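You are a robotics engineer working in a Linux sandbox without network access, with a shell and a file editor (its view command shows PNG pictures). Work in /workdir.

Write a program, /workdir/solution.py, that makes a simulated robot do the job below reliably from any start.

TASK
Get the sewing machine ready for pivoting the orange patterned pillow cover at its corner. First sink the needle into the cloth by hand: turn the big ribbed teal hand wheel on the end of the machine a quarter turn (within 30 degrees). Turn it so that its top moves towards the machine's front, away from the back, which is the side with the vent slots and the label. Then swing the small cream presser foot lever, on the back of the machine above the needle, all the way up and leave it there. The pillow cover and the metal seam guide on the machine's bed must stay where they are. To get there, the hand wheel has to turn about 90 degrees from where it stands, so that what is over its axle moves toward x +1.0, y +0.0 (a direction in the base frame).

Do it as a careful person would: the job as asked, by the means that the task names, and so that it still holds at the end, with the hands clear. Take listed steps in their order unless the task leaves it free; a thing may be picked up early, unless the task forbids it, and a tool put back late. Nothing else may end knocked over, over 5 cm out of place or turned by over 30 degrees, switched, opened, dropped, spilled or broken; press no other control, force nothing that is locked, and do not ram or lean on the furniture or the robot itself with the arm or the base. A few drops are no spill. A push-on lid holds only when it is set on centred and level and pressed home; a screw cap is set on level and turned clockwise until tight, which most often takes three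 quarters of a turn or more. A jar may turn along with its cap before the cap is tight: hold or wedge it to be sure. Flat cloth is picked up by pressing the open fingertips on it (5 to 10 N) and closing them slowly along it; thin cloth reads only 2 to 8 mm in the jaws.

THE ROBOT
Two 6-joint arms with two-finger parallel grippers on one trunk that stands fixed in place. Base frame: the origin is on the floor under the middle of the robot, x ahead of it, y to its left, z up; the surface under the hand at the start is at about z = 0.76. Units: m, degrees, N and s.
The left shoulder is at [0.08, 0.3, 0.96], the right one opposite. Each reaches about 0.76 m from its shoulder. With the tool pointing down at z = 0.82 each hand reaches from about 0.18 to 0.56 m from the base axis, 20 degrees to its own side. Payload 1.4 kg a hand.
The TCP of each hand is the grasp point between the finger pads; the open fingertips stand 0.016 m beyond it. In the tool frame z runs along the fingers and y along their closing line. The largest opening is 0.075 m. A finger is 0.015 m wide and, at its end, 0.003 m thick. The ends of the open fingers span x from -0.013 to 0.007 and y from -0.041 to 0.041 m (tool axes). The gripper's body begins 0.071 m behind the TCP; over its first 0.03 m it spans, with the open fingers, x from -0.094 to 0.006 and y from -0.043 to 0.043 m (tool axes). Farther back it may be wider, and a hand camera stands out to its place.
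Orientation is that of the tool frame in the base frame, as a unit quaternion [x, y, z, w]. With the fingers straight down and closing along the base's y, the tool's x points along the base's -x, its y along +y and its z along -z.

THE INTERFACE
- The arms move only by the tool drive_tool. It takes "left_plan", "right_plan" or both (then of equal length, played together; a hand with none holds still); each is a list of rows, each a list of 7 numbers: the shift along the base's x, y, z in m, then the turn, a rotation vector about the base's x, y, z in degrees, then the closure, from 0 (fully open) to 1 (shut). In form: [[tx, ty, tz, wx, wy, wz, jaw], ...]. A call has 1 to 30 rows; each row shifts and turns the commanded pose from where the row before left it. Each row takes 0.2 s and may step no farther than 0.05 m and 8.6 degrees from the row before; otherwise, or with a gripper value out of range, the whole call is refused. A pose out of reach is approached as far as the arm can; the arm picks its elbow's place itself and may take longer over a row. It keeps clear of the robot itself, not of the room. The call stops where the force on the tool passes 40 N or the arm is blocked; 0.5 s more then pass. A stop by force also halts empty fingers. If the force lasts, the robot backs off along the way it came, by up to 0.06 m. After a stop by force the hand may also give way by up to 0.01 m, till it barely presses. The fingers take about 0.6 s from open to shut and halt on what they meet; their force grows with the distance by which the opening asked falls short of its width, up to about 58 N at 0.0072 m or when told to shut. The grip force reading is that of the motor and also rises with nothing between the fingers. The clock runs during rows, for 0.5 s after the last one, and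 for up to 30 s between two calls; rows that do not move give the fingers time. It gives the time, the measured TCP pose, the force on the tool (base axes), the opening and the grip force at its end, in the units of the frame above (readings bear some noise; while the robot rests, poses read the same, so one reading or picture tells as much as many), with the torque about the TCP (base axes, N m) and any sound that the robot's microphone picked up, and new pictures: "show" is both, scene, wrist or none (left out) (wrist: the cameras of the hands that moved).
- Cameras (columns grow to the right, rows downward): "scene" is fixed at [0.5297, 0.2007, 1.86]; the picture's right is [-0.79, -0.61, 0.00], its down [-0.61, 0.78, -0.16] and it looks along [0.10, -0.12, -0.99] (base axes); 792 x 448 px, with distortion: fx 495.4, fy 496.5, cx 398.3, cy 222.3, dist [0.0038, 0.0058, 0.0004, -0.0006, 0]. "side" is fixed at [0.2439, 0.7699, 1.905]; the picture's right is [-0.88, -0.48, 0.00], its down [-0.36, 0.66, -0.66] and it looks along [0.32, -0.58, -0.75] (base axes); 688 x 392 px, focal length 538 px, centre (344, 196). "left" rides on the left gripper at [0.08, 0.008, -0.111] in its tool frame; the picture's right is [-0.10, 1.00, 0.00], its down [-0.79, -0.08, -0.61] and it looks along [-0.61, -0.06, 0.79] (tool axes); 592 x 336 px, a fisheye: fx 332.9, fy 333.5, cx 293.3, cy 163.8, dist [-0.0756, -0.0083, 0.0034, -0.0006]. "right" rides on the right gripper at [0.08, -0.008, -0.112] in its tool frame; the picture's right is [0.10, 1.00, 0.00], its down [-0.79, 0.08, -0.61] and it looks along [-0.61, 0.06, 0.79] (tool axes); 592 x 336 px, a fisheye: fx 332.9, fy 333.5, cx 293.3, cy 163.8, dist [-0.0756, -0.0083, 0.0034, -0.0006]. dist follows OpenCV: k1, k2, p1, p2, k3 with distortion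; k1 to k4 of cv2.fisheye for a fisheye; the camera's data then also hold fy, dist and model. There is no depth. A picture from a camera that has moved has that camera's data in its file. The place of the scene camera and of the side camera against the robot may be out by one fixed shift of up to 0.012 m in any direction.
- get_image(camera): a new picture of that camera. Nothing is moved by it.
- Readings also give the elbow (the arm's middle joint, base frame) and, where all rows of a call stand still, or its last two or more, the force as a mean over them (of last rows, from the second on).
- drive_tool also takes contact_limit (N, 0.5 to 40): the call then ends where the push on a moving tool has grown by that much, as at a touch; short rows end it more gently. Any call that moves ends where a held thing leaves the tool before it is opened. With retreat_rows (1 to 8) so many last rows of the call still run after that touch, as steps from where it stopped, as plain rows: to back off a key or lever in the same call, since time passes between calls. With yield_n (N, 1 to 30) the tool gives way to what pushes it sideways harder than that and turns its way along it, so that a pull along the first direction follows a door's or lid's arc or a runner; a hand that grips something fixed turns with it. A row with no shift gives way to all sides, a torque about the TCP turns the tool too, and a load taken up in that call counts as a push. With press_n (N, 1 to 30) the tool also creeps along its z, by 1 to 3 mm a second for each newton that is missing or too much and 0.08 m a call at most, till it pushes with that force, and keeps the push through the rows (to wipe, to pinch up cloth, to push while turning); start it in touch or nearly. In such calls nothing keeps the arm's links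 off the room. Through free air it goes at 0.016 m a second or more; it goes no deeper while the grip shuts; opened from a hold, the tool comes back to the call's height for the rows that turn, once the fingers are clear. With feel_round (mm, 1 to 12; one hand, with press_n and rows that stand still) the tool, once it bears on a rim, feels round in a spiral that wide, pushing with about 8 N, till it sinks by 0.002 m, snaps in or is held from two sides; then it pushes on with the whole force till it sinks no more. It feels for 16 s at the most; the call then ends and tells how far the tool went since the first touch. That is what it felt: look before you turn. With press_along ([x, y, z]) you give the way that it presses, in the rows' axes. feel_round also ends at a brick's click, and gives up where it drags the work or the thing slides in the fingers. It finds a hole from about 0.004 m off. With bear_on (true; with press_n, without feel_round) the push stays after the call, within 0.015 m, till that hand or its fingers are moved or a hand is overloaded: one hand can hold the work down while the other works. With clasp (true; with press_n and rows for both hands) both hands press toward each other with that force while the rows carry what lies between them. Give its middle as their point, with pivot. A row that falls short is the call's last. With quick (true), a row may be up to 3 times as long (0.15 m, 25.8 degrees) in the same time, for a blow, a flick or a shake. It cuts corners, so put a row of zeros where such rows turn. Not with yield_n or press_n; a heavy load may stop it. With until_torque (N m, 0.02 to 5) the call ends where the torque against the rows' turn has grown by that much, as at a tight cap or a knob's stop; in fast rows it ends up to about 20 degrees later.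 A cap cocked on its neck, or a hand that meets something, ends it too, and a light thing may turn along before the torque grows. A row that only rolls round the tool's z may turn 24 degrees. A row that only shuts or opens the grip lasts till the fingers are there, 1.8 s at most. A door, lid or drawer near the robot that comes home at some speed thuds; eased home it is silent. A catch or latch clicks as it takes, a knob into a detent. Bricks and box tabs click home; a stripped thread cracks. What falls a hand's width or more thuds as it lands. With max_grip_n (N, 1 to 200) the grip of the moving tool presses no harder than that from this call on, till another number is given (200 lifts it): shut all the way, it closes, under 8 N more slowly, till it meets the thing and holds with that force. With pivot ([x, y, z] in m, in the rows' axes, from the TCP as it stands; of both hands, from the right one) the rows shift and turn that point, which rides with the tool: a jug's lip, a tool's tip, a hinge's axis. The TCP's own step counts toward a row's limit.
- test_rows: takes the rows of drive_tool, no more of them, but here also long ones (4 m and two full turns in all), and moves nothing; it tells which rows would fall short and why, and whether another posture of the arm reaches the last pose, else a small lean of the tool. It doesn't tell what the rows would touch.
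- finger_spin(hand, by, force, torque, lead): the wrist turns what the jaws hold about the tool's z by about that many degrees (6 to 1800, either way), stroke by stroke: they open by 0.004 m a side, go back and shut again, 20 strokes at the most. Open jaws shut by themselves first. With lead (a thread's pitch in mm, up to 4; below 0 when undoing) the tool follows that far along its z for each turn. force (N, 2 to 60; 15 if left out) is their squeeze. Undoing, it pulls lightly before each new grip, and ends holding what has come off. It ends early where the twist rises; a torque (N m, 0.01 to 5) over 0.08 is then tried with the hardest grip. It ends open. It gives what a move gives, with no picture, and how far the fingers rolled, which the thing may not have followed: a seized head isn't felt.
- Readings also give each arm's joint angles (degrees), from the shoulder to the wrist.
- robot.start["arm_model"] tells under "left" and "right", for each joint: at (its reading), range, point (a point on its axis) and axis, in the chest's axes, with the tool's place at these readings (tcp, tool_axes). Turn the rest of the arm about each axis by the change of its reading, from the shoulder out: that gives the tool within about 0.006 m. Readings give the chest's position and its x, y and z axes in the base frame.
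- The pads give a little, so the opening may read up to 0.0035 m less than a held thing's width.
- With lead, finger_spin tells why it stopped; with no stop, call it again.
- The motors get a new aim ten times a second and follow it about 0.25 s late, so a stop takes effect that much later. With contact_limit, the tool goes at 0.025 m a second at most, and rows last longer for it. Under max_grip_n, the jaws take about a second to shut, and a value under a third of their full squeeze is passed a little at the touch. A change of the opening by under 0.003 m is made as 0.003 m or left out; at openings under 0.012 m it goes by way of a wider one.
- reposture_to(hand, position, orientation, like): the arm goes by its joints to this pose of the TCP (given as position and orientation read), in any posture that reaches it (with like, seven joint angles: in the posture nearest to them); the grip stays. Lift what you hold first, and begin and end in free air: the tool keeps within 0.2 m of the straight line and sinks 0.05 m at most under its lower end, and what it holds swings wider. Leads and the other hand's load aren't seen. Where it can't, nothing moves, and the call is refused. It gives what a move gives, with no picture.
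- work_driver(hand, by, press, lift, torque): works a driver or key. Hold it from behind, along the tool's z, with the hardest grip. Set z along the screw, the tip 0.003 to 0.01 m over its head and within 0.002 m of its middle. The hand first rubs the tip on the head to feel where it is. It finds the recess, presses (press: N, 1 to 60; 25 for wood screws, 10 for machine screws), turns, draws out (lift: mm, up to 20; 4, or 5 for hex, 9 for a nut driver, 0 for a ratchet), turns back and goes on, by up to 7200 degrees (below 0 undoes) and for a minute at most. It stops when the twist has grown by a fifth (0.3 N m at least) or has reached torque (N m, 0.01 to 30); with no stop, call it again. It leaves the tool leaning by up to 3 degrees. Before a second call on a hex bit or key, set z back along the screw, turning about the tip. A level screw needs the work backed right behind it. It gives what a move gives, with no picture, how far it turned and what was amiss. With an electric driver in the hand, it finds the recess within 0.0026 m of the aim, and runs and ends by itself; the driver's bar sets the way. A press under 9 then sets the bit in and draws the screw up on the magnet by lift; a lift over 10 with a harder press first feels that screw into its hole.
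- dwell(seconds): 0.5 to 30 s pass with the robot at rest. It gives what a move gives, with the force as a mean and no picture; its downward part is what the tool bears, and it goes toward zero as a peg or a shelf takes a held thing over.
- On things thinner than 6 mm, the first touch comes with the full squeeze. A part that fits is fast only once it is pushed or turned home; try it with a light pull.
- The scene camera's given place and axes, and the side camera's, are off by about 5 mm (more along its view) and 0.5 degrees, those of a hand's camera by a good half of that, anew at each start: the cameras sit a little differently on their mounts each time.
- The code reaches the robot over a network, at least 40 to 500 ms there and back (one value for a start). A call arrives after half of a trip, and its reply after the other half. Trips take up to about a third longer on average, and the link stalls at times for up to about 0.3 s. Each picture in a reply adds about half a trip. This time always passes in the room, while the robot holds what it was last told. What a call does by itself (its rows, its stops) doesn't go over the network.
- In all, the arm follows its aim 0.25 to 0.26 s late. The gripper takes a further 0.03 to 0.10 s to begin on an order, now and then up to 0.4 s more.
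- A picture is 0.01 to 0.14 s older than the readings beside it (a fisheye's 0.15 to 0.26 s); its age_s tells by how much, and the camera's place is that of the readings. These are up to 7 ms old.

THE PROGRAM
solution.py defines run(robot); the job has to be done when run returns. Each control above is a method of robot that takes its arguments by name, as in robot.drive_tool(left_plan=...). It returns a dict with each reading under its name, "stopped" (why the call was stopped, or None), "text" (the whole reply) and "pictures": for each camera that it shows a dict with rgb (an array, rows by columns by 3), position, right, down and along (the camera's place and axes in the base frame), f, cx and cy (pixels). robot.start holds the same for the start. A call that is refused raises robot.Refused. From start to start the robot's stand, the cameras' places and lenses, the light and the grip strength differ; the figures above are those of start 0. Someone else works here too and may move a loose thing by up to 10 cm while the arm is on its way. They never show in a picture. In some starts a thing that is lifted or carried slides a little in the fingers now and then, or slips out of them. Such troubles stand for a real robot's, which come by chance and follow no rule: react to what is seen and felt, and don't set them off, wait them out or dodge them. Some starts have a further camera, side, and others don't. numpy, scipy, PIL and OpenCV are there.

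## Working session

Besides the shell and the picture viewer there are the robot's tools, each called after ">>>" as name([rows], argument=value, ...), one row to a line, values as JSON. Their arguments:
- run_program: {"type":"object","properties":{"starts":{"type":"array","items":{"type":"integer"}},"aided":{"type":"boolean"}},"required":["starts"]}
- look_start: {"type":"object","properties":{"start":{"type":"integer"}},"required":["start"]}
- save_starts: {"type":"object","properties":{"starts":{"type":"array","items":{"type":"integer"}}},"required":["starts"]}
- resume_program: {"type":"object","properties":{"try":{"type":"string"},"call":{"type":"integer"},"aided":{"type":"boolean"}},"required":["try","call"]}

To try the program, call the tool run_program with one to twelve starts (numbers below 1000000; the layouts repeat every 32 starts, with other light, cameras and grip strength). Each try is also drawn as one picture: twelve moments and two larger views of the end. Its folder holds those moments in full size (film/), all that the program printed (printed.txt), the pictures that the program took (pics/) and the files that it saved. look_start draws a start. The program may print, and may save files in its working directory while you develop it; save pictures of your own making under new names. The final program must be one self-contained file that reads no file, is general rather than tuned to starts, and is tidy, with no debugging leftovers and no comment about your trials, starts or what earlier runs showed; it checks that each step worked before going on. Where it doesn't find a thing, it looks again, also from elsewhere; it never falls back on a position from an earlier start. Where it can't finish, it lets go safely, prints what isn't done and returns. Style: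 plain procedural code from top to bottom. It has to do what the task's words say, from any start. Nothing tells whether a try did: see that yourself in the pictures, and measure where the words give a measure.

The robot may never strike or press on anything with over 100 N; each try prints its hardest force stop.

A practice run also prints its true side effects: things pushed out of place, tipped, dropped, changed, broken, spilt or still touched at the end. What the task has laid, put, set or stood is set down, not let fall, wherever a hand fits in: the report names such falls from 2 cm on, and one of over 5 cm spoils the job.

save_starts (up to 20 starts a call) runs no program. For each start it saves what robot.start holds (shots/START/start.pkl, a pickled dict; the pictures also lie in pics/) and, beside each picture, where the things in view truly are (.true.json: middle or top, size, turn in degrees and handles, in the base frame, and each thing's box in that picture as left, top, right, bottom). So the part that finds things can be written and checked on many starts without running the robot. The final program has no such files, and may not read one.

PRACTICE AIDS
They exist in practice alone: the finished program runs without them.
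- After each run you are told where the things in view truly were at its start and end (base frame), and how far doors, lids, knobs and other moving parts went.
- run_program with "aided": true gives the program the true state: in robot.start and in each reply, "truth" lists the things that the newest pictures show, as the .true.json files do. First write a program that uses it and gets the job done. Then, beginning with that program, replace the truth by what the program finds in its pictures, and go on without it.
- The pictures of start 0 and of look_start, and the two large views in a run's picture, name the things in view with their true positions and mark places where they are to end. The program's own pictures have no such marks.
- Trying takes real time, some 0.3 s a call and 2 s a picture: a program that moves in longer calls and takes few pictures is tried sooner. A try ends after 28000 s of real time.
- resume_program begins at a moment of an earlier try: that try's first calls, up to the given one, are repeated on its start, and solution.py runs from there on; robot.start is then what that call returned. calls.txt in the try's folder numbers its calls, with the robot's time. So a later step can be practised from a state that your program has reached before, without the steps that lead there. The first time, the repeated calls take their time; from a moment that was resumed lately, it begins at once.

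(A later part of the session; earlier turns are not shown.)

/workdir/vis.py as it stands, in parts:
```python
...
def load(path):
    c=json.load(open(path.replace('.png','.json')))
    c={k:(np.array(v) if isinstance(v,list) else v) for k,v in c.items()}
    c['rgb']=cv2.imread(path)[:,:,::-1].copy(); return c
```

>>> run_program(starts=[1,2,3,7,8], aided=true)

```text
start 1: the program ran to its end; ended at 50 s after 28 calls; force stops 0; side effects: foot lever was not taken as far as it goes; picture: runs/004_start1/film.png
truly, at the start (base frame, m): hand wheel middle [0.692, 0.16, 1.006], turned to 0.0 degrees (shut 0.0, open 360.0); presser foot lever middle [0.631, -0.16, 0.957], turned to -0.0 degrees (shut 0.0, open 70.0); pillow front panel middle [0.605, -0.239, 0.792], its own corners [[0.705, -0.363, 0.761], [0.717, -0.138, 0.843], [0.54, -0.092, 0.767], [0.606, -0.254, 0.766]], 71% lying open; magnetic seam guide middle [0.692, -0.126, 0.846], turned 90.0 degrees; practice square middle [0.45, 0.34, 0.76], its own corners [[0.515, 0.275, 0.76], [0.515, 0.405, 0.76], [0.385, 0.405, 0.76], [0.385, 0.275, 0.76]], 100% lying open; thread spool middle [0.254, 0.31, 0.802], turned 90.0 degrees; thread spool middle [0.254, 0.258, 0.802], turned 90.0 degrees; sewing machine cord middle [0.519, -0.256, 0.772]; thread spool middle [0.254, 0.362, 0.802], turned 90.0 degrees; thread spool middle [0.254, 0.206, 0.802], turned 90.0 degrees; thread spool middle [0.254, 0.414, 0.802], turned 90.0 degrees; thread rack middle [0.23, 0.31, 0.788], turned 90.0 degrees; thread spool middle [0.206, 0.31, 0.802], turned 90.0 degrees; thread spool middle [0.206, 0.258, 0.802], turned 90.0 degrees; thread spool middle [0.206, 0.362, 0.802], turned 90.0 degrees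; thread spool middle [0.206, 0.206, 0.802], turned 90.0 degrees
truly, at the end (base frame, m): hand wheel middle [0.692, 0.16, 1.006], turned to 0.0 degrees (shut 0.0, open 360.0); presser foot lever middle [0.631, -0.16, 0.957], turned to -0.0 degrees (shut 0.0, open 70.0); pillow front panel middle [0.605, -0.239, 0.792], its own corners [[0.705, -0.363, 0.761], [0.717, -0.138, 0.843], [0.54, -0.092, 0.767], [0.606, -0.254, 0.766]], 71% lying open; magnetic seam guide middle [0.692, -0.126, 0.846], turned 90.0 degrees; sewing machine cord middle [0.519, -0.256, 0.772]; power switch middle [0.709, 0.15, 0.865], turned to 12.0 degrees (shut -12.0, open 12.0); winder spindle middle [0.708, 0.096, 1.062], turned to -0.0 degrees (shut 0.0, open 360.0); pillow back panel middle [0.606, -0.239, 0.792], its own corners [[0.707, -0.363, 0.76], [0.717, -0.138, 0.841], [0.541, -0.092, 0.767], [0.609, -0.254, 0.767]], 71% lying open; carrying handle middle [0.665, -0.065, 1.06], turned to -0.0 degrees (shut 0.0, open 90.0); bobbin middle [0.665, 0.278, 0.769], turned -150.0 degrees; needle bar middle [0.699, -0.148, 0.895], slid to -0.0 (shut -0.018, open 0.013); presser foot middle [0.689, -0.149, 0.868], slid to -0.0009 (shut -0.002, open 0.006); empty bobbin middle [0.665, 0.308, 0.769], turned -110.0 degrees; stitch pattern dial middle [0.749, 0.09, 1.008], turned to -60.0 degrees (shut -60.0, open 60.0); practice square middle [0.45, 0.34, 0.76], its own corners [[0.515, 0.275, 0.76], [0.515, 0.405, 0.76], [0.385, 0.405, 0.76], [0.385, 0.275, 0.76]], 100% lying open; bobbin middle [0.665, 0.338, 0.769], turned -70.0 degrees
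truly, parts that move: hand wheel turns from 0 (shut) to 360 (open) degrees: 0 at the start, 0 to 0 on the way, 0 at the end; presser foot lever turns from 0 (shut) to 70 (open) degrees: -0 at the start, -0 to -0 on the way, -0 at the end; power switch turns from -12 (shut) to 12 (open) degrees: 12 at the start, 12 to 12 on the way, 12 at the end; winder spindle turns from 0 (shut) to 360 (open) degrees: -0 at the start, -0 to -0 on the way, -0 at the end; stitch pattern dial turns from -60 (shut) to 60 (open) degrees: -60 at the start, -60 to -60 on the way, -60 at the end; stitch length dial turns from -90 (shut) to 90 (open) degrees: -30 at the start, -30 to -30 on the way, -30 at the end; presser foot slides from -2 (shut) to 6 (open) mm: -0.9 at the start, -0.9 to -0.9 on the way, -0.9 at the end; carrying handle turns from 0 (shut) to 90 (open) degrees: -0 at the start, -0 to -0 on the way, -0 at the end
 58.2, -89.3] None
left t 10.2 cmd [0.652 0.25  1.006] err [ 0.3 -2.6  6. ] [0.5 0.3 0.4] F [-3.8, -0.8, 2.4] T [0.02, 0.05, 0.05] w 0.0751 q [-4.2, 51.5, 0.0, 102.9, -87.3, 41.3, -88.5] None
left t 12.7 cmd [0.692 0.22  1.006] err [-2.9 -1.1  6.9] [ 0.2 -0.6 -0.5] F [-5.6, 0.4, 2.8] T [-0.02, -0.06, -0.06] w 0.0751 q [-0.8, 57.5, 0.0, 90.2, -80.6, 43.9, -89.5] None
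left t 15.7 cmd [0.692 0.22  1.006] err [ 1.  -0.3 -5.6] [-0.2  0.2 -0.2] F [4.0, 0.4, -2.2] T [-0.04, -0.06, -0.01] w 0.0751 q [-0.8, 44.7, 0.0, 94.7, -49.4, 44.1, -89.7] None
left t 18.8 cmd [0.692 0.22  1.006] err [ -0.6  -0.2 -11.5] [0.1 1.2 0.2] F [-0.4, 0.1, -2.2] T [-0.02, -0.03, -0.03] w 0.0751 q [-0.7, 39.4, 0.0, 83.3, -9.5, 44.6, -90.2] None
left t 22.4 cmd [0.692 0.22  1.006] err [-0.7  0.   2.8] [0.1 0.3 0.1] F [-5.7, 0.2, 1.8] T [-0.03, 0.05, 0.03] w 0.0751 q [-0.8, 57.6, 0.0, 90.2, -79.7, 44.4, -89.7] None
left t 25.5 cmd [0.542 0.27  1.006] err [ 0.5 -3.4 -0.5] [ 0.3 -0.3 -0.4] F [3.5, -0.7, -5.5] T [-0.01, -0.08, 0.0] w 0.0751 q [-2.3, 17.6, 0.0, 141.5, -69.4, 57.2, -90.3] None
right t 27.4 cmd [ 0.4165 -0.3025  0.9745] err [-1.6 -0.2  0.5] [-0.1 -0.2  0. ] F [-4.7, -0.3, -1.8] T [0.01, -0.06, 0.04] w 0.0 q [-0.3, 28.8, 0.0, 69.5, 81.6, 90.3, -0.2] None
right t 32.5 cmd [ 0.497 -0.19   0.959] err [1.6 0.  3.1] [ 0.4 -0.4 -0.1] F [-0.6, 0.5, 2.8] T [-0.02, 0.09, -0.06] w 0.0 q [29.5, 27.7, 0.0, 143.6, -81.7, 119.6, -89.8] None
right t 35.3 cmd [ 0.557 -0.18   0.939] err [-1.7 -1.6  2.3] [ 0.3 -0.5 -0.1] F [-2.6, -0.7, 2.2] T [0.05, -0.03, -0.07] w 0.0 q [26.3, 38.4, 0.0, 129.7, -78.7, 116.4, -89.9] None
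right t 37.8 cmd [ 0.572 -0.16   0.929] err [-0.3 -2.3  3.3] [ 0.4 -0.6  0.2] F [-2.4, -3.1, 3.0] T [0.06, -0.05, 0.03] w 0.0 q [27.7, 42.8, 0.0, 123.5, -76.9, 117.5, -89.9] None
right t 40.4 cmd [ 0.572 -0.16   0.979] err [ 0.2 -2.2 -5.2] [-0.7  0.2  0.2] F [-0.1, -0.4, -1.8] T [-0.05, -0.02, 0.01] w 0.0 q [27.6, 27.3, 0.0, 121.1, -46.8, 117.1, -85.4] None
right t 43.3 cmd [ 0.567 -0.22   0.949] err [ 1.1 -0.5  1.8] [ 0.  -0.2 -0.2] F [-2.2, 0.5, 2.6] T [0.03, 0.08, -0.06] w 0.0 q [8.3, 33.4, 0.0, 136.2, -79.9, 73.5, -90.0] None
right t 47.1 cmd [ 0.557 -0.16   0.949] err [-0.5 -2.9  1.8] [ 0.4 -0.3  0.1] F [-3.6, -2.7, 2.2] T [0.07, -0.05, 0.06] w 0.0 q [34.2, 45.1, 0.0, 109.6, -64.8, 149.0, -89.7] None
right t 50.0 cmd [ 0.457 -0.19   0.979] err [ 0.   0.2 -4.8] [-0.7  0.7 -0.2] F [2.8, 2.4, -2.9] T [-0.05, 0.0, -0.01] w 0.0 q [33.8, 19.2, 0.0, 151.9, -80.2, 124.0, -90.2] None

start 2: the program ran to its end; ended at 39 s after 28 calls; force stops 0; side effects: foot lever was not taken as far as it goes; picture: runs/004_start2/film.png
truly, at the start (base frame, m): hand wheel middle [0.742, 0.16, 1.006], turned to 0.0 degrees (shut 0.0, open 360.0); presser foot lever middle [0.681, -0.16, 0.957], turned to -0.0 degrees (shut 0.0, open 70.0); pillow front panel middle [0.655, -0.239, 0.792], its own corners [[0.755, -0.363, 0.761], [0.767, -0.138, 0.843], [0.59, -0.092, 0.767], [0.656, -0.254, 0.766]], 71% lying open; magnetic seam guide middle [0.742, -0.126, 0.846], turned 90.0 degrees; thread spool middle [0.304, 0.31, 0.802], turned 90.0 degrees; thread spool middle [0.304, 0.258, 0.802], turned 90.0 degrees; thread spool middle [0.304, 0.362, 0.802], turned 90.0 degrees; thread spool middle [0.304, 0.206, 0.802], turned 90.0 degrees; thread spool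 middle [0.256, 0.31, 0.802], turned 90.0 degrees; thread rack middle [0.28, 0.31, 0.788], turned 90.0 degrees; practice square middle [0.5, 0.34, 0.76], its own corners [[0.565, 0.275, 0.76], [0.565, 0.405, 0.76], [0.435, 0.405, 0.76], [0.435, 0.275, 0.76]], 100% lying open; thread spool middle [0.304, 0.414, 0.802], turned 90.0 degrees; thread spool middle [0.256, 0.258, 0.802], turned 90.0 degrees; thread spool middle [0.256, 0.362, 0.802], turned 90.0 degrees; thread spool middle [0.256, 0.206, 0.802], turned 90.0 degrees; thread spool middle [0.256, 0.414, 0.802], turned 90.0 degrees
truly, at the end (base frame, m): hand wheel middle [0.742, 0.16, 1.006], turned to 0.0 degrees (shut 0.0, open 360.0); presser foot lever middle [0.681, -0.16, 0.957], turned to -0.0 degrees (shut 0.0, open 70.0); pillow front panel middle [0.655, -0.239, 0.792], its own corners [[0.755, -0.363, 0.761], [0.767, -0.138, 0.843], [0.59, -0.092, 0.767], [0.656, -0.254, 0.766]], 71% lying open; magnetic seam guide middle [0.742, -0.126, 0.846], turned 90.0 degrees; sewing machine cord middle [0.569, -0.256, 0.772]; winder spindle middle [0.758, 0.096, 1.062], turned to -0.0 degrees (shut 0.0, open 360.0); carrying handle middle [0.715, -0.065, 1.06], turned to -0.0 degrees (shut 0.0, open 90.0); power switch middle [0.759, 0.15, 0.865], turned to 12.0 degrees (shut -12.0, open 12.0); needle bar middle [0.749, -0.148, 0.895], slid to -0.0 (shut -0.018, open 0.013); presser foot middle [0.739, -0.149, 0.868], slid to -0.0009 (shut -0.002, open 0.006); practice square middle [0.5, 0.34, 0.76], its own corners [[0.565, 0.275, 0.76], [0.565, 0.405, 0.76], [0.435, 0.405, 0.76], [0.435, 0.275, 0.76]], 100% lying open; bobbin middle [0.715, 0.278, 0.769], turned -150.0 degrees; empty bobbin middle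 [0.715, 0.308, 0.769], turned -110.0 degrees; stitch pattern dial middle [0.799, 0.09, 1.008], turned to -60.0 degrees (shut -60.0, open 60.0); bobbin middle [0.715, 0.338, 0.769], turned -70.0 degrees; empty bobbin middle [0.745, 0.278, 0.769], turned 90.0 degrees
truly, parts that move: hand wheel turns from 0 (shut) to 360 (open) degrees: 0 at the start, 0 to 0 on the way, 0 at the end; presser foot lever turns from 0 (shut) to 70 (open) degrees: -0 at the start, -0 to -0 on the way, -0 at the end; winder spindle turns from 0 (shut) to 360 (open) degrees: -0 at the start, -0 to -0 on the way, -0 at the end; power switch turns from -12 (shut) to 12 (open) degrees: 12 at the start, 12 to 12 on the way, 12 at the end; stitch pattern dial turns from -60 (shut) to 60 (open) degrees: -60 at the start, -60 to -60 on the way, -60 at the end; stitch length dial turns from -90 (shut) to 90 (open) degrees: -30 at the start, -30 to -30 on the way, -30 at the end; presser foot slides from -2 (shut) to 6 (open) mm: -0.9 at the start, -0.9 to -0.9 on the way, -0.9 at the end; carrying handle turns from 0 (shut) to 90 (open) degrees: -0 at the start, -0 to -0 on the way, -0 at the end
, 116.2, -74.8, 58.4, -89.3] None
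left t 8.8 cmd [0.702 0.25  1.006] err [-1.5 -0.6  3.7] [0.  0.4 0.1] F [-5.2, -1.0, 3.0] T [0.02, 0.03, 0.03] w 0.075 q [-4.1, 59.5, 0.0, 86.1, -79.0, 41.3, -87.7] None
left t 10.6 cmd [0.742 0.22  1.006] err [-3.2  1.1  6.8] [-0.1 -0.3 -0.3] F [-6.3, 0.7, 1.8] T [-0.03, -0.02, -0.04] w 0.075 q [-0.8, 66.5, 0.0, 70.4, -69.7, 44.0, -89.3] None
left t 12.8 cmd [0.742 0.22  1.006] err [-0.2  1.5 -8. ] [-0.1  0.6  0. ] F [4.0, 0.9, -2.4] T [-0.06, -0.04, -0.01] w 0.075 q [-0.9, 54.2, 0.0, 76.4, -40.1, 44.1, -89.9] None
left t 15.0 cmd [0.742 0.22  1.006] err [-1.   1.4 -7.2] [-0.2  0.5 -0. ] F [-2.3, -0.1, -1.5] T [0.04, -0.05, -0.01] w 0.075 q [-0.8, 51.5, 0.0, 61.5, -0.3, 44.2, -90.3] None
left t 17.8 cmd [0.742 0.22  1.006] err [-1.2  1.8  5.9] [-0.2 -0.3  0.3] F [-2.3, -0.2, 2.0] T [-0.02, 0.07, -0.01] w 0.075 q [-0.8, 66.9, 0.0, 69.7, -69.2, 44.6, -89.5] None
left t 20.0 cmd [0.592 0.27  1.006] err [ 1.6 -1.4 -0.3] [ 0.  -0.7 -0.5] F [5.6, -0.4, -3.1] T [0.0, 0.0, 0.0] w 0.075 q [-2.3, 25.7, 0.0, 128.8, -65.1, 57.2, -90.0] None
right t 21.7 cmd [ 0.4175 -0.2977  0.9644] err [-1.2  1.4  1.7] [ 0.1 -0.3  0.2] F [-8.6, -1.1, -3.3] T [-0.05, -0.07, 0.06] w 0.0 q [0.4, 28.5, 0.0, 71.9, 79.1, 89.6, -0.2] None
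right t 26.4 cmd [ 0.547 -0.19   0.959] err [0.2 0.9 4.5] [ 0.2 -0.3 -0.1] F [0.0, 0.0, 1.9] T [-0.02, 0.02, -0.07] w 0.0 q [25.8, 32.3, 0.0, 132.7, -75.3, 115.9, -89.9] None
right t 28.4 cmd [ 0.607 -0.18   0.939] err [-2.2  0.8  5.5] [ 0.2 -0.6 -0.1] F [-3.4, -1.4, 1.8] T [0.05, -0.05, -0.05] w 0.0 q [23.5, 43.1, 0.0, 117.3, -71.2, 113.6, -90.0] None
right t 30.1 cmd [ 0.622 -0.16   0.929] err [-0.8 -1.5  5. ] [ 0.3 -0.6  0.1] F [-3.2, -1.7, 2.0] T [0.02, -0.02, 0.04] w 0.0 q [24.8, 47.7, 0.0, 110.8, -69.1, 114.7, -89.9] None
right t 31.9 cmd [ 0.622 -0.16   0.979] err [ 0.8 -0.9 -6.5] [-0.6  0.4 -0.1] F [0.6, -1.0, -0.9] T [0.0, -0.09, 0.0] w 0.0 q [24.7, 35.0, 0.0, 107.9, -41.4, 114.5, -85.8] None
right t 34.1 cmd [ 0.617 -0.22   0.949] err [2.4 0.2 5.4] [ 0.1 -0.3 -0.3] F [-1.4, -0.4, 2.4] T [0.0, 0.03, -0.04] w 0.0 q [7.4, 38.7, 0.0, 123.0, -72.1, 72.7, -90.0] None
right t 37.1 cmd [ 0.607 -0.16   0.949] err [-0.9 -1.4  4.5] [ 0.6 -0.5  0.3] F [-4.5, -3.0, 1.2] T [0.06, -0.05, 0.07] w 0.0 q [31.0, 50.9, 0.0, 96.3, -57.4, 145.7, -89.5] None
right t 39.3 cmd [ 0.507 -0.19   0.979] err [ 1.4  2.  -3.9] [-0.6  0.7 -0.3] F [2.8, 2.0, -2.4] T [-0.07, 0.06, -0.05] w 0.0 q [29.1, 24.6, 0.0, 141.0, -74.7, 119.5, -90.2] None

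start 3: the program ran to its end; ended at 36 s after 28 calls; force stops 0; side effects: foot lever was not taken as far as it goes; picture: runs/004_start3/film.png
truly, at the start (base frame, m): hand wheel middle [0.742, 0.21, 1.006], turned to 0.0 degrees (shut 0.0, open 360.0); presser foot lever middle [0.681, -0.11, 0.957], turned to -0.0 degrees (shut 0.0, open 70.0); pillow front panel middle [0.655, -0.189, 0.792], its own corners [[0.755, -0.313, 0.761], [0.767, -0.088, 0.843], [0.59, -0.042, 0.767], [0.656, -0.204, 0.766]], 71% lying open; magnetic seam guide middle [0.742, -0.076, 0.846], turned 90.0 degrees; thread spool middle [0.304, 0.308, 0.802], turned 90.0 degrees; thread spool middle [0.304, 0.256, 0.802], turned 90.0 degrees; thread spool middle [0.304, 0.36, 0.802], turned 90.0 degrees; thread spool middle [0.256, 0.308, 0.802], turned 90.0 degrees; thread spool middle [0.256, 0.256, 0.802], turned 90.0 degrees; thread spool middle [0.304, 0.412, 0.802], turned 90.0 degrees; thread spool middle [0.256, 0.36, 0.802], turned 90.0 degrees; thread rack middle [0.28, 0.36, 0.788], turned 90.0 degrees; practice square middle [0.5, 0.39, 0.76], its own corners [[0.565, 0.325, 0.76], [0.565, 0.455, 0.76], [0.435, 0.455, 0.76], [0.435, 0.325, 0.76]], 100% lying open; thread spool middle [0.256, 0.412, 0.802], turned 90.0 degrees; thread spool middle [0.304, 0.464, 0.802], turned 90.0 degrees; sewing machine cord middle [0.569, -0.206, 0.772]
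truly, at the end (base frame, m): hand wheel middle [0.742, 0.21, 1.006], turned to 0.0 degrees (shut 0.0, open 360.0); presser foot lever middle [0.681, -0.11, 0.957], turned to -0.0 degrees (shut 0.0, open 70.0); pillow front panel middle [0.655, -0.189, 0.792], its own corners [[0.755, -0.313, 0.761], [0.767, -0.088, 0.843], [0.59, -0.042, 0.767], [0.656, -0.204, 0.766]], 71% lying open; magnetic seam guide middle [0.742, -0.076, 0.846], turned 90.0 degrees; sewing machine cord middle [0.569, -0.206, 0.772]; power switch middle [0.759, 0.2, 0.865], turned to 12.0 degrees (shut -12.0, open 12.0); winder spindle middle [0.758, 0.146, 1.062], turned to -0.0 degrees (shut 0.0, open 360.0); bobbin middle [0.715, 0.328, 0.769], turned -150.0 degrees; pillow back panel middle [0.656, -0.189, 0.792], its own corners [[0.757, -0.313, 0.76], [0.767, -0.088, 0.841], [0.591, -0.042, 0.767], [0.659, -0.204, 0.767]], 71% lying open; empty bobbin middle [0.715, 0.358, 0.769], turned -110.0 degrees; carrying handle middle [0.715, -0.015, 1.06], turned to -0.0 degrees (shut 0.0, open 90.0); bobbin middle [0.715, 0.388, 0.769], turned -70.0 degrees; practice square middle [0.5, 0.39, 0.76], its own corners [[0.565, 0.325, 0.76], [0.565, 0.455, 0.76], [0.435, 0.455, 0.76], [0.435, 0.325, 0.76]], 100% lying open; stitch pattern dial middle [0.799, 0.14, 1.008], turned to -60.0 degrees (shut -60.0, open 60.0); empty bobbin middle [0.745, 0.328, 0.769], turned 90.0 degrees; needle bar middle [0.749, -0.098, 0.895], slid to -0.0 (shut -0.018, open 0.013)
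truly, parts that move: hand wheel turns from 0 (shut) to 360 (open) degrees: 0 at the start, 0 to 0 on the way, 0 at the end; presser foot lever turns from 0 (shut) to 70 (open) degrees: -0 at the start, -0 to -0 on the way, -0 at the end; power switch turns from -12 (shut) to 12 (open) degrees: 12 at the start, 12 to 12 on the way, 12 at the end; winder spindle turns from 0 (shut) to 360 (open) degrees: -0 at the start, -0 to -0 on the way, -0 at the end; stitch pattern dial turns from -60 (shut) to 60 (open) degrees: -60 at the start, -60 to -60 on the way, -60 at the end; stitch length dial turns from -90 (shut) to 90 (open) degrees: -30 at the start, -30 to -30 on the way, -30 at the end; presser foot slides from -2 (shut) to 6 (open) mm: -0.9 at the start, -0.9 to -0.9 on the way, -0.9 at the end; carrying handle turns from 0 (shut) to 90 (open) degrees: -0 at the start, -0 to -0 on the way, -0 at the end
6, 51.7, -88.0] None
left t 8.4 cmd [0.702 0.3   1.006] err [-2.4 -1.1  5.7] [-0.1 -0.  -0. ] F [-5.3, -2.2, 2.4] T [0.02, 0.03, 0.04] w 0.0749 q [-9.6, 61.2, 0.0, 83.3, -81.1, 36.3, -83.8] None
left t 10.0 cmd [0.742 0.27  1.006] err [-2.8  1.4  7.2] [-0.1 -0.5 -0.3] F [-12.7, -1.1, 4.3] T [0.02, -0.06, -0.09] w 0.0749 q [-6.1, 68.0, 0.0, 67.9, -71.2, 39.2, -86.1] None
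left t 12.0 cmd [0.742 0.27  1.006] err [-0.2  1.6 -6.4] [-0.2  0.3 -0.1] F [3.8, -0.4, -1.1] T [0.0, -0.04, 0.02] w 0.0749 q [-6.2, 54.9, 0.0, 75.0, -39.7, 38.6, -89.9] None
left t 14.1 cmd [0.742 0.27  1.006] err [-1.   1.4  4. ] [ 0.  -0.4 -0.1] F [-7.5, -0.5, -1.1] T [0.01, -0.06, 0.03] w 0.0749 q [-6.1, 51.9, 0.0, 58.2, 4.1, 39.2, -93.7] None
left t 16.7 cmd [0.742 0.27  1.006] err [-2.7  1.3  4.7] [ 0.1 -0.  -0.1] F [-6.0, -0.3, 2.7] T [0.02, 0.08, 0.02] w 0.0749 q [-6.1, 67.8, 0.0, 68.4, -70.8, 39.3, -86.5] None
left t 18.7 cmd [0.592 0.32  1.006] err [ 0.8 -2.6 -0.3] [-0.1 -0.2 -0.6] F [5.9, -0.1, -2.6] T [-0.02, -0.09, -0.04] w 0.0749 q [-9.9, 26.1, 0.0, 127.4, -63.7, 49.4, -89.9] None
right t 20.1 cmd [ 0.4141 -0.2976  0.9741] err [-1.1  0.3  0.1] [ 0.1 -0.2 -0. ] F [-6.7, -0.8, -2.9] T [0.02, -0.01, 0.01] w 0.0 q [0.3, 28.9, 0.0, 69.7, 81.9, 89.6, -0.2] None
right t 24.7 cmd [ 0.547 -0.14   0.959] err [0.2 1.6 1.8] [ 0.   0.1 -0.1] F [-1.6, -0.6, 3.2] T [0.02, 0.08, -0.01] w 0.0 q [32.7, 35.5, 0.0, 126.1, -71.5, 122.9, -90.0] None
right t 26.5 cmd [ 0.607 -0.13   0.939] err [-1.   0.5  4.1] [ 0.3 -0.5 -0.3] F [-4.5, -1.8, 2.2] T [0.04, -0.08, -0.02] w 0.0 q [29.6, 46.3, 0.0, 110.4, -67.3, 119.9, -90.0] None
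right t 27.9 cmd [ 0.622 -0.11   0.929] err [ 0.3 -1.7  5.2] [ 0.3 -0.5 -0.2] F [-2.6, -2.9, 1.8] T [0.04, -0.05, 0.05] w 0.0 q [30.5, 50.9, 0.0, 103.3, -64.8, 120.7, -90.0] None
right t 29.5 cmd [ 0.622 -0.11   0.979] err [ 0.2 -1.  -7.4] [-0.6  0.7 -0.3] F [-0.1, 0.2, -2.0] T [0.0, -0.05, -0.05] w 0.0 q [30.4, 38.9, 0.0, 100.7, -37.3, 120.3, -84.3] None
right t 31.5 cmd [ 0.617 -0.17   0.949] err [1.  1.1 5.8] [ 0.2 -0.3 -0.4] F [0.9, -0.2, 0.6] T [0.01, 0.08, -0.02] w 0.0 q [14.7, 39.6, 0.0, 120.6, -70.6, 80.2, -89.9] None
right t 34.3 cmd [ 0.607 -0.11   0.949] err [-0.7 -0.9  5.6] [ 0.3 -0.5 -0.1] F [-4.4, -2.4, 1.9] T [0.05, -0.03, 0.07] w 0.0 q [35.8, 55.8, 0.0, 86.0, -52.3, 150.9, -90.0] None
right t 36.3 cmd [ 0.507 -0.14   0.979] err [ 0.6  0.2 -3.4] [-0.5  0.5 -0.5] F [1.7, 1.8, -3.4] T [0.03, -0.02, -0.12] w 0.0 q [36.1, 28.0, 0.0, 134.5, -71.9, 126.7, -90.1] None

start 7: the program ran to its end; ended at 45 s after 28 calls; force stops 0; side effects: foot lever was not taken as far as it goes; picture: runs/004_start7/film.png
truly, at the start (base frame, m): hand wheel middle [0.692, 0.16, 1.006], turned to 0.0 degrees (shut 0.0, open 360.0); presser foot lever middle [0.631, -0.16, 0.957], turned to -0.0 degrees (shut 0.0, open 70.0); pillow front panel middle [0.605, -0.239, 0.792], its own corners [[0.705, -0.363, 0.761], [0.717, -0.138, 0.843], [0.54, -0.092, 0.767], [0.606, -0.254, 0.766]], 71% lying open; magnetic seam guide middle [0.692, -0.126, 0.846], turned 90.0 degrees; practice square middle [0.45, 0.34, 0.76], its own corners [[0.515, 0.275, 0.76], [0.515, 0.405, 0.76], [0.385, 0.405, 0.76], [0.385, 0.275, 0.76]], 100% lying open; thread spool middle [0.254, 0.31, 0.802], turned 90.0 degrees; thread spool middle [0.254, 0.258, 0.802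], turned 90.0 degrees; sewing machine cord middle [0.519, -0.256, 0.772]; thread spool middle [0.254, 0.362, 0.802], turned 90.0 degrees; thread spool middle [0.254, 0.206, 0.802], turned 90.0 degrees; thread spool middle [0.254, 0.414, 0.802], turned 90.0 degrees; thread rack middle [0.23, 0.31, 0.788], turned 90.0 degrees; thread spool middle [0.206, 0.31, 0.802], turned 90.0 degrees; thread spool middle [0.206, 0.258, 0.802], turned 90.0 degrees; thread spool middle [0.206, 0.362, 0.802], turned 90.0 degrees; thread spool middle [0.206, 0.206, 0.802], turned 90.0 degrees
truly, at the end (base frame, m): hand wheel middle [0.692, 0.16, 1.006], turned to 0.0 degrees (shut 0.0, open 360.0); presser foot lever middle [0.631, -0.16, 0.957], turned to -0.0 degrees (shut 0.0, open 70.0); pillow front panel middle [0.605, -0.239, 0.792], its own corners [[0.705, -0.363, 0.761], [0.717, -0.138, 0.843], [0.54, -0.092, 0.767], [0.606, -0.254, 0.766]], 71% lying open; magnetic seam guide middle [0.692, -0.126, 0.846], turned 90.0 degrees; sewing machine cord middle [0.519, -0.256, 0.772]; winder spindle middle [0.708, 0.096, 1.062], turned to -0.0 degrees (shut 0.0, open 360.0); power switch middle [0.709, 0.15, 0.865], turned to 12.0 degrees (shut -12.0, open 12.0); pillow back panel middle [0.606, -0.239, 0.792], its own corners [[0.707, -0.363, 0.76], [0.717, -0.138, 0.841], [0.541, -0.092, 0.767], [0.609, -0.254, 0.767]], 71% lying open; carrying handle middle [0.665, -0.065, 1.06], turned to -0.0 degrees (shut 0.0, open 90.0); needle bar middle [0.699, -0.148, 0.895], slid to -0.0 (shut -0.018, open 0.013); bobbin middle [0.665, 0.278, 0.769], turned -150.0 degrees; practice square middle [0.45, 0.34, 0.76], its own corners [[0.515, 0.275, 0.76], [0.515, 0.405, 0.76], [0.385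, 0.405, 0.76], [0.385, 0.275, 0.76]], 100% lying open; presser foot middle [0.689, -0.149, 0.868], slid to -0.0009 (shut -0.002, open 0.006); stitch pattern dial middle [0.749, 0.09, 1.008], turned to -60.0 degrees (shut -60.0, open 60.0); empty bobbin middle [0.665, 0.308, 0.769], turned -110.0 degrees; bobbin middle [0.665, 0.338, 0.769], turned -70.0 degrees
truly, parts that move: hand wheel turns from 0 (shut) to 360 (open) degrees: 0 at the start, 0 to 0 on the way, 0 at the end; presser foot lever turns from 0 (shut) to 70 (open) degrees: -0 at the start, -0 to -0 on the way, -0 at the end; winder spindle turns from 0 (shut) to 360 (open) degrees: -0 at the start, -0 to -0 on the way, -0 at the end; power switch turns from -12 (shut) to 12 (open) degrees: 12 at the start, 12 to 12 on the way, 12 at the end; stitch pattern dial turns from -60 (shut) to 60 (open) degrees: -60 at the start, -60 to -60 on the way, -60 at the end; stitch length dial turns from -90 (shut) to 90 (open) degrees: -30 at the start, -30 to -30 on the way, -30 at the end; presser foot slides from -2 (shut) to 6 (open) mm: -0.9 at the start, -0.9 to -0.9 on the way, -0.9 at the end; carrying handle turns from 0 (shut) to 90 (open) degrees: -0 at the start, -0 to -0 on the way, -0 at the end
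 -82.4, 57.8, -89.6] None
left t 9.4 cmd [0.652 0.25  1.006] err [-0.1 -0.2  4.2] [0.5 0.6 0.2] F [-4.7, -0.4, 2.4] T [-0.02, 0.03, 0.03] w 0.075 q [-4.6, 51.7, 0.0, 102.9, -87.3, 40.7, -88.2] None
left t 11.6 cmd [0.692 0.22  1.006] err [-4.5  0.9  6.9] [ 0.3 -0.5 -0.4] F [-5.3, 0.8, 2.9] T [-0.01, -0.02, -0.06] w 0.075 q [-1.0, 57.1, 0.0, 90.8, -80.9, 43.7, -89.6] None
left t 14.2 cmd [0.692 0.22  1.006] err [-0.2  1.5 -6.4] [ 0.1  0.2 -0.1] F [3.8, 0.9, -2.0] T [0.0, -0.06, -0.03] w 0.075 q [-1.0, 44.5, 0.0, 95.2, -49.4, 43.9, -90.1] None
left t 16.8 cmd [0.692 0.22  1.006] err [ -1.6   1.3 -12.4] [-0.1  1.2 -0.3] F [-1.5, -0.9, -1.8] T [-0.01, -0.06, 0.02] w 0.075 q [-1.0, 39.5, 0.0, 83.2, -9.1, 43.8, -90.6] None
left t 20.0 cmd [0.692 0.22  1.006] err [-1.4  1.6  3.3] [0.2 0.  0.1] F [-3.9, 0.1, 2.2] T [0.02, 0.04, 0.01] w 0.075 q [-0.9, 57.6, 0.0, 90.3, -80.0, 44.2, -89.9] None
left t 22.6 cmd [0.542 0.27  1.006] err [ 0.4 -1.  -0.9] [ 0.1 -0.6 -0.6] F [4.9, -0.6, -4.4] T [0.01, -0.11, -0.04] w 0.075 q [-2.8, 17.9, 0.0, 141.5, -69.9, 56.6, -90.2] None
right t 24.3 cmd [ 0.4146 -0.3003  0.9756] err [-1.1  0.   1.1] [ 0.  -0.6  0. ] F [-6.6, 0.5, -2.5] T [0.02, -0.05, 0.02] w 0.0 q [0.2, 28.6, 0.0, 69.4, 81.9, 90.3, -0.3] None
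right t 29.1 cmd [ 0.497 -0.19   0.959] err [1.  0.9 3.7] [ 0.3 -0.2 -0.2] F [-0.3, 1.4, 2.8] T [0.01, 0.08, 0.0] w 0.0 q [29.8, 27.3, 0.0, 143.6, -81.0, 120.0, -89.7] None
right t 31.6 cmd [ 0.557 -0.18   0.939] err [-2.2 -0.7  4.5] [ 0.4 -0.5 -0.3] F [-4.3, -1.5, 4.3] T [0.06, -0.04, -0.08] w 0.0 q [26.5, 38.0, 0.0, 129.7, -78.2, 116.8, -89.8] None
right t 33.6 cmd [ 0.572 -0.16   0.929] err [-1.8 -2.2  6.1] [ 0.5 -0.5 -0.1] F [-2.3, -1.6, 1.6] T [0.06, -0.06, 0.04] w 0.0 q [27.9, 42.1, 0.0, 123.7, -76.4, 118.0, -89.8] None
right t 35.9 cmd [ 0.572 -0.16   0.979] err [-0.3 -1.2 -2.9] [-0.7  0.2 -0.3] F [-0.6, -1.0, -1.3] T [-0.01, -0.07, -0.01] w 0.0 q [27.8, 27.0, 0.0, 120.8, -46.2, 117.7, -85.3] None
right t 38.5 cmd [ 0.567 -0.22   0.949] err [ 1.9 -1.2  4.2] [ 0.2 -0.1 -0.5] F [0.3, -0.5, 1.3] T [-0.01, 0.07, -0.05] w 0.0 q [8.4, 32.8, 0.0, 136.2, -79.0, 73.8, -89.8] None
right t 41.9 cmd [ 0.557 -0.16   0.949] err [-0.6 -2.5  3.7] [ 0.6 -0.6 -0. ] F [-1.4, -1.5, 0.9] T [0.09, -0.04, 0.05] w 0.0 q [34.2, 44.8, 0.0, 109.4, -64.5, 149.2, -89.4] None
right t 44.5 cmd [ 0.457 -0.19   0.979] err [ 0.7  2.  -3.7] [-0.4  0.3 -0.2] F [3.5, 3.0, -4.0] T [-0.02, 0.06, -0.02] w 0.0 q [34.0, 19.4, 0.0, 151.6, -80.6, 124.1, -90.1] None

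start 8: the program ran to its end; ended at 46 s after 28 calls; force stops 0; side effects: foot lever was not taken as far as it goes; picture: runs/004_start8/film.png
truly, at the start (base frame, m): hand wheel middle [0.742, 0.16, 1.006], turned to 0.0 degrees (shut 0.0, open 360.0); presser foot lever middle [0.681, -0.16, 0.957], turned to -0.0 degrees (shut 0.0, open 70.0); pillow front panel middle [0.655, -0.239, 0.792], its own corners [[0.755, -0.363, 0.761], [0.767, -0.138, 0.843], [0.59, -0.092, 0.767], [0.656, -0.254, 0.766]], 71% lying open; magnetic seam guide middle [0.742, -0.126, 0.846], turned 90.0 degrees; thread spool middle [0.304, 0.31, 0.802], turned 90.0 degrees; thread spool middle [0.304, 0.258, 0.802], turned 90.0 degrees; thread spool middle [0.304, 0.362, 0.802], turned 90.0 degrees; thread spool middle [0.304, 0.206, 0.802], turned 90.0 degrees; thread spool middle [0.256, 0.31, 0.802], turned 90.0 degrees; practice square middle [0.5, 0.34, 0.76], its own corners [[0.565, 0.275, 0.76], [0.565, 0.405, 0.76], [0.435, 0.405, 0.76], [0.435, 0.275, 0.76]], 100% lying open; thread rack middle [0.28, 0.31, 0.788], turned 90.0 degrees; thread spool middle [0.256, 0.258, 0.802], turned 90.0 degrees; thread spool middle [0.304, 0.414, 0.802], turned 90.0 degrees; thread spool middle [0.256, 0.362, 0.802], turned 90.0 degrees; thread spool middle [0.256, 0.206, 0.802], turned 90.0 degrees; thread spool middle [0.256, 0.414, 0.802], turned 90.0 degrees
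truly, at the end (base frame, m): hand wheel middle [0.742, 0.16, 1.006], turned to 0.0 degrees (shut 0.0, open 360.0); presser foot lever middle [0.681, -0.16, 0.957], turned to -0.0 degrees (shut 0.0, open 70.0); pillow front panel middle [0.655, -0.239, 0.792], its own corners [[0.755, -0.363, 0.761], [0.767, -0.138, 0.843], [0.59, -0.092, 0.767], [0.656, -0.254, 0.766]], 71% lying open; magnetic seam guide middle [0.742, -0.126, 0.846], turned 90.0 degrees; sewing machine cord middle [0.569, -0.256, 0.772]; power switch middle [0.759, 0.15, 0.865], turned to 12.0 degrees (shut -12.0, open 12.0); presser foot middle [0.739, -0.149, 0.868], slid to -0.0009 (shut -0.002, open 0.006); winder spindle middle [0.758, 0.096, 1.062], turned to -0.0 degrees (shut 0.0, open 360.0); needle bar middle [0.749, -0.148, 0.895], slid to -0.0 (shut -0.018, open 0.013); carrying handle middle [0.715, -0.065, 1.06], turned to -0.0 degrees (shut 0.0, open 90.0); bobbin middle [0.715, 0.278, 0.769], turned -150.0 degrees; empty bobbin middle [0.715, 0.308, 0.769], turned -110.0 degrees; practice square middle [0.5, 0.34, 0.76], its own corners [[0.565, 0.275, 0.76], [0.565, 0.405, 0.76], [0.435, 0.405, 0.76], [0.435, 0.275, 0.76]], 100% lying open; bobbin middle [0.715, 0.338, 0.769], turned -70.0 degrees; stitch pattern dial middle [0.799, 0.09, 1.008], turned to -60.0 degrees (shut -60.0, open 60.0); empty bobbin middle [0.745, 0.278, 0.769], turned 90.0 degrees
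truly, parts that move: hand wheel turns from 0 (shut) to 360 (open) degrees: 0 at the start, 0 to 0 on the way, 0 at the end; presser foot lever turns from 0 (shut) to 70 (open) degrees: -0 at the start, -0 to -0 on the way, -0 at the end; winder spindle turns from 0 (shut) to 360 (open) degrees: -0 at the start, -0 to -0 on the way, -0 at the end; stitch pattern dial turns from -60 (shut) to 60 (open) degrees: -60 at the start, -60 to -60 on the way, -60 at the end; power switch turns from -12 (shut) to 12 (open) degrees: 12 at the start, 12 to 12 on the way, 12 at the end; stitch length dial turns from -90 (shut) to 90 (open) degrees: -30 at the start, -30 to -30 on the way, -30 at the end; presser foot slides from -2 (shut) to 6 (open) mm: -0.9 at the start, -0.9 to -0.9 on the way, -0.9 at the end; needle bar slides from -18 (shut) to 13 (open) mm: -0 at the start, -0 to -0 on the way, -0 at the end
 116.1, -75.6, 58.4, -89.1] None
left t 9.6 cmd [0.702 0.25  1.006] err [-0.7 -0.9  4.5] [ 0.  -0.1  0.3] F [-3.9, -0.6, 3.0] T [-0.01, 0.03, 0.08] w 0.075 q [-4.0, 59.8, 0.0, 85.6, -79.0, 41.6, -88.0] None
left t 11.9 cmd [0.742 0.22  1.006] err [-2.8  1.1  6.4] [-0.1 -0.4 -0.2] F [-6.4, -0.3, 2.3] T [0.01, -0.07, -0.05] w 0.075 q [-0.8, 66.7, 0.0, 70.1, -69.7, 44.1, -89.3] None
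left t 14.6 cmd [0.742 0.22  1.006] err [ 0.8  0.9 -8.2] [-0.2  0.3 -0.2] F [5.5, -0.5, -2.4] T [0.01, -0.02, 0.01] w 0.075 q [-0.9, 54.7, 0.0, 75.9, -40.5, 43.9, -89.7] None
left t 17.3 cmd [0.742 0.22  1.006] err [ 0.1  1.1 -8.3] [-0.2  0.6 -0.1] F [-2.3, 0.0, -0.9] T [-0.03, -0.03, -0.05] w 0.075 q [-0.8, 51.9, 0.0, 60.9, 0.0, 44.0, -90.4] None
left t 20.6 cmd [0.742 0.22  1.006] err [0.1 1.9 3.8] [0.  0.1 0.2] F [-4.0, -0.1, 2.2] T [0.0, 0.09, -0.03] w 0.075 q [-0.8, 66.9, 0.0, 69.6, -68.5, 44.4, -89.8] None
left t 23.3 cmd [0.592 0.27  1.006] err [ 1.6 -2.2 -3.1] [ 0.3 -0.4 -0.7] F [5.8, 0.6, -3.0] T [0.03, -0.07, -0.06] w 0.075 q [-2.3, 25.9, 0.0, 128.7, -64.8, 57.0, -90.3] None
right t 25.2 cmd [ 0.4191 -0.3007  0.9744] err [-0.6  0.3  1.2] [-0.1 -0.3  0.1] F [1.0, -0.2, 1.4] T [0.01, 0.04, -0.04] w 0.0 q [-0.2, 29.0, 0.0, 68.9, 81.3, 89.7, -0.3] None
right t 30.1 cmd [ 0.547 -0.19   0.959] err [-0.5  2.3  4. ] [ 0.5 -0.3 -0.1] F [-0.9, -0.8, 2.9] T [0.01, 0.06, -0.04] w 0.0 q [26.1, 32.3, 0.0, 132.6, -75.2, 116.2, -89.6] None
right t 32.6 cmd [ 0.607 -0.18   0.939] err [-2.7  1.3  4. ] [ 0.7 -0.7 -0.1] F [-3.8, -1.0, 2.2] T [0.04, -0.07, -0.06] w 0.0 q [23.6, 43.4, 0.0, 117.3, -71.4, 113.8, -89.6] None
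right t 34.7 cmd [ 0.622 -0.16   0.929] err [-0.6 -1.2  4.7] [ 0.7 -0.6 -0.1] F [-3.1, -2.7, 2.2] T [0.04, -0.07, 0.04] w 0.0 q [24.9, 47.8, 0.0, 110.6, -69.1, 114.9, -89.6] None
right t 37.1 cmd [ 0.622 -0.16   0.979] err [-0.6 -1.6 -8.4] [-0.5  0.7 -0.4] F [-1.9, -1.7, -1.9] T [0.03, -0.08, 0.0] w 0.0 q [24.8, 35.0, 0.0, 108.3, -41.5, 114.7, -85.7] None
right t 39.8 cmd [ 0.617 -0.22   0.949] err [1.5 0.9 5.1] [ 0.3 -0.3 -0.3] F [0.5, -1.5, 1.2] T [0.03, 0.08, -0.02] w 0.0 q [7.5, 38.5, 0.0, 123.1, -72.1, 72.8, -89.8] None
right t 43.3 cmd [ 0.607 -0.16   0.949] err [-1.2 -0.4  4.2] [ 0.5 -0.6  0.2] F [-3.6, -3.5, 1.6] T [0.02, -0.09, 0.0] w 0.0 q [31.1, 51.2, 0.0, 96.1, -58.0, 145.9, -89.9] None
right t 46.0 cmd [ 0.507 -0.19   0.979] err [-0.2  2.4 -6.8] [-0.6  0.7 -0.3] F [2.8, 2.4, -3.3] T [-0.05, 0.06, -0.04] w 0.0 q [29.3, 25.2, 0.0, 141.3, -75.8, 119.6, -90.2] None
```

```bash
cd /workdir; cat > t5.py <<'E'
from vis import *
for tags,out in ((['a0','a2','a4'],'a'),(['c0','c2','c3'],'b')):
  rows=[]
  for s in (1,2,3,7,8):
    log=pickle.load(open(f'runs/004_start{s}/log.pkl','rb'))
    rows.append(np.hstack([g['pictures'][cam]['rgb'][:,:,::-1] for tag,cam,g,r in log if tag in tags]))
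  cv2.imwrite(f'pics/{out}.png',np.vstack(rows))
E
python3 t5.py
```

```text
(no output)
```

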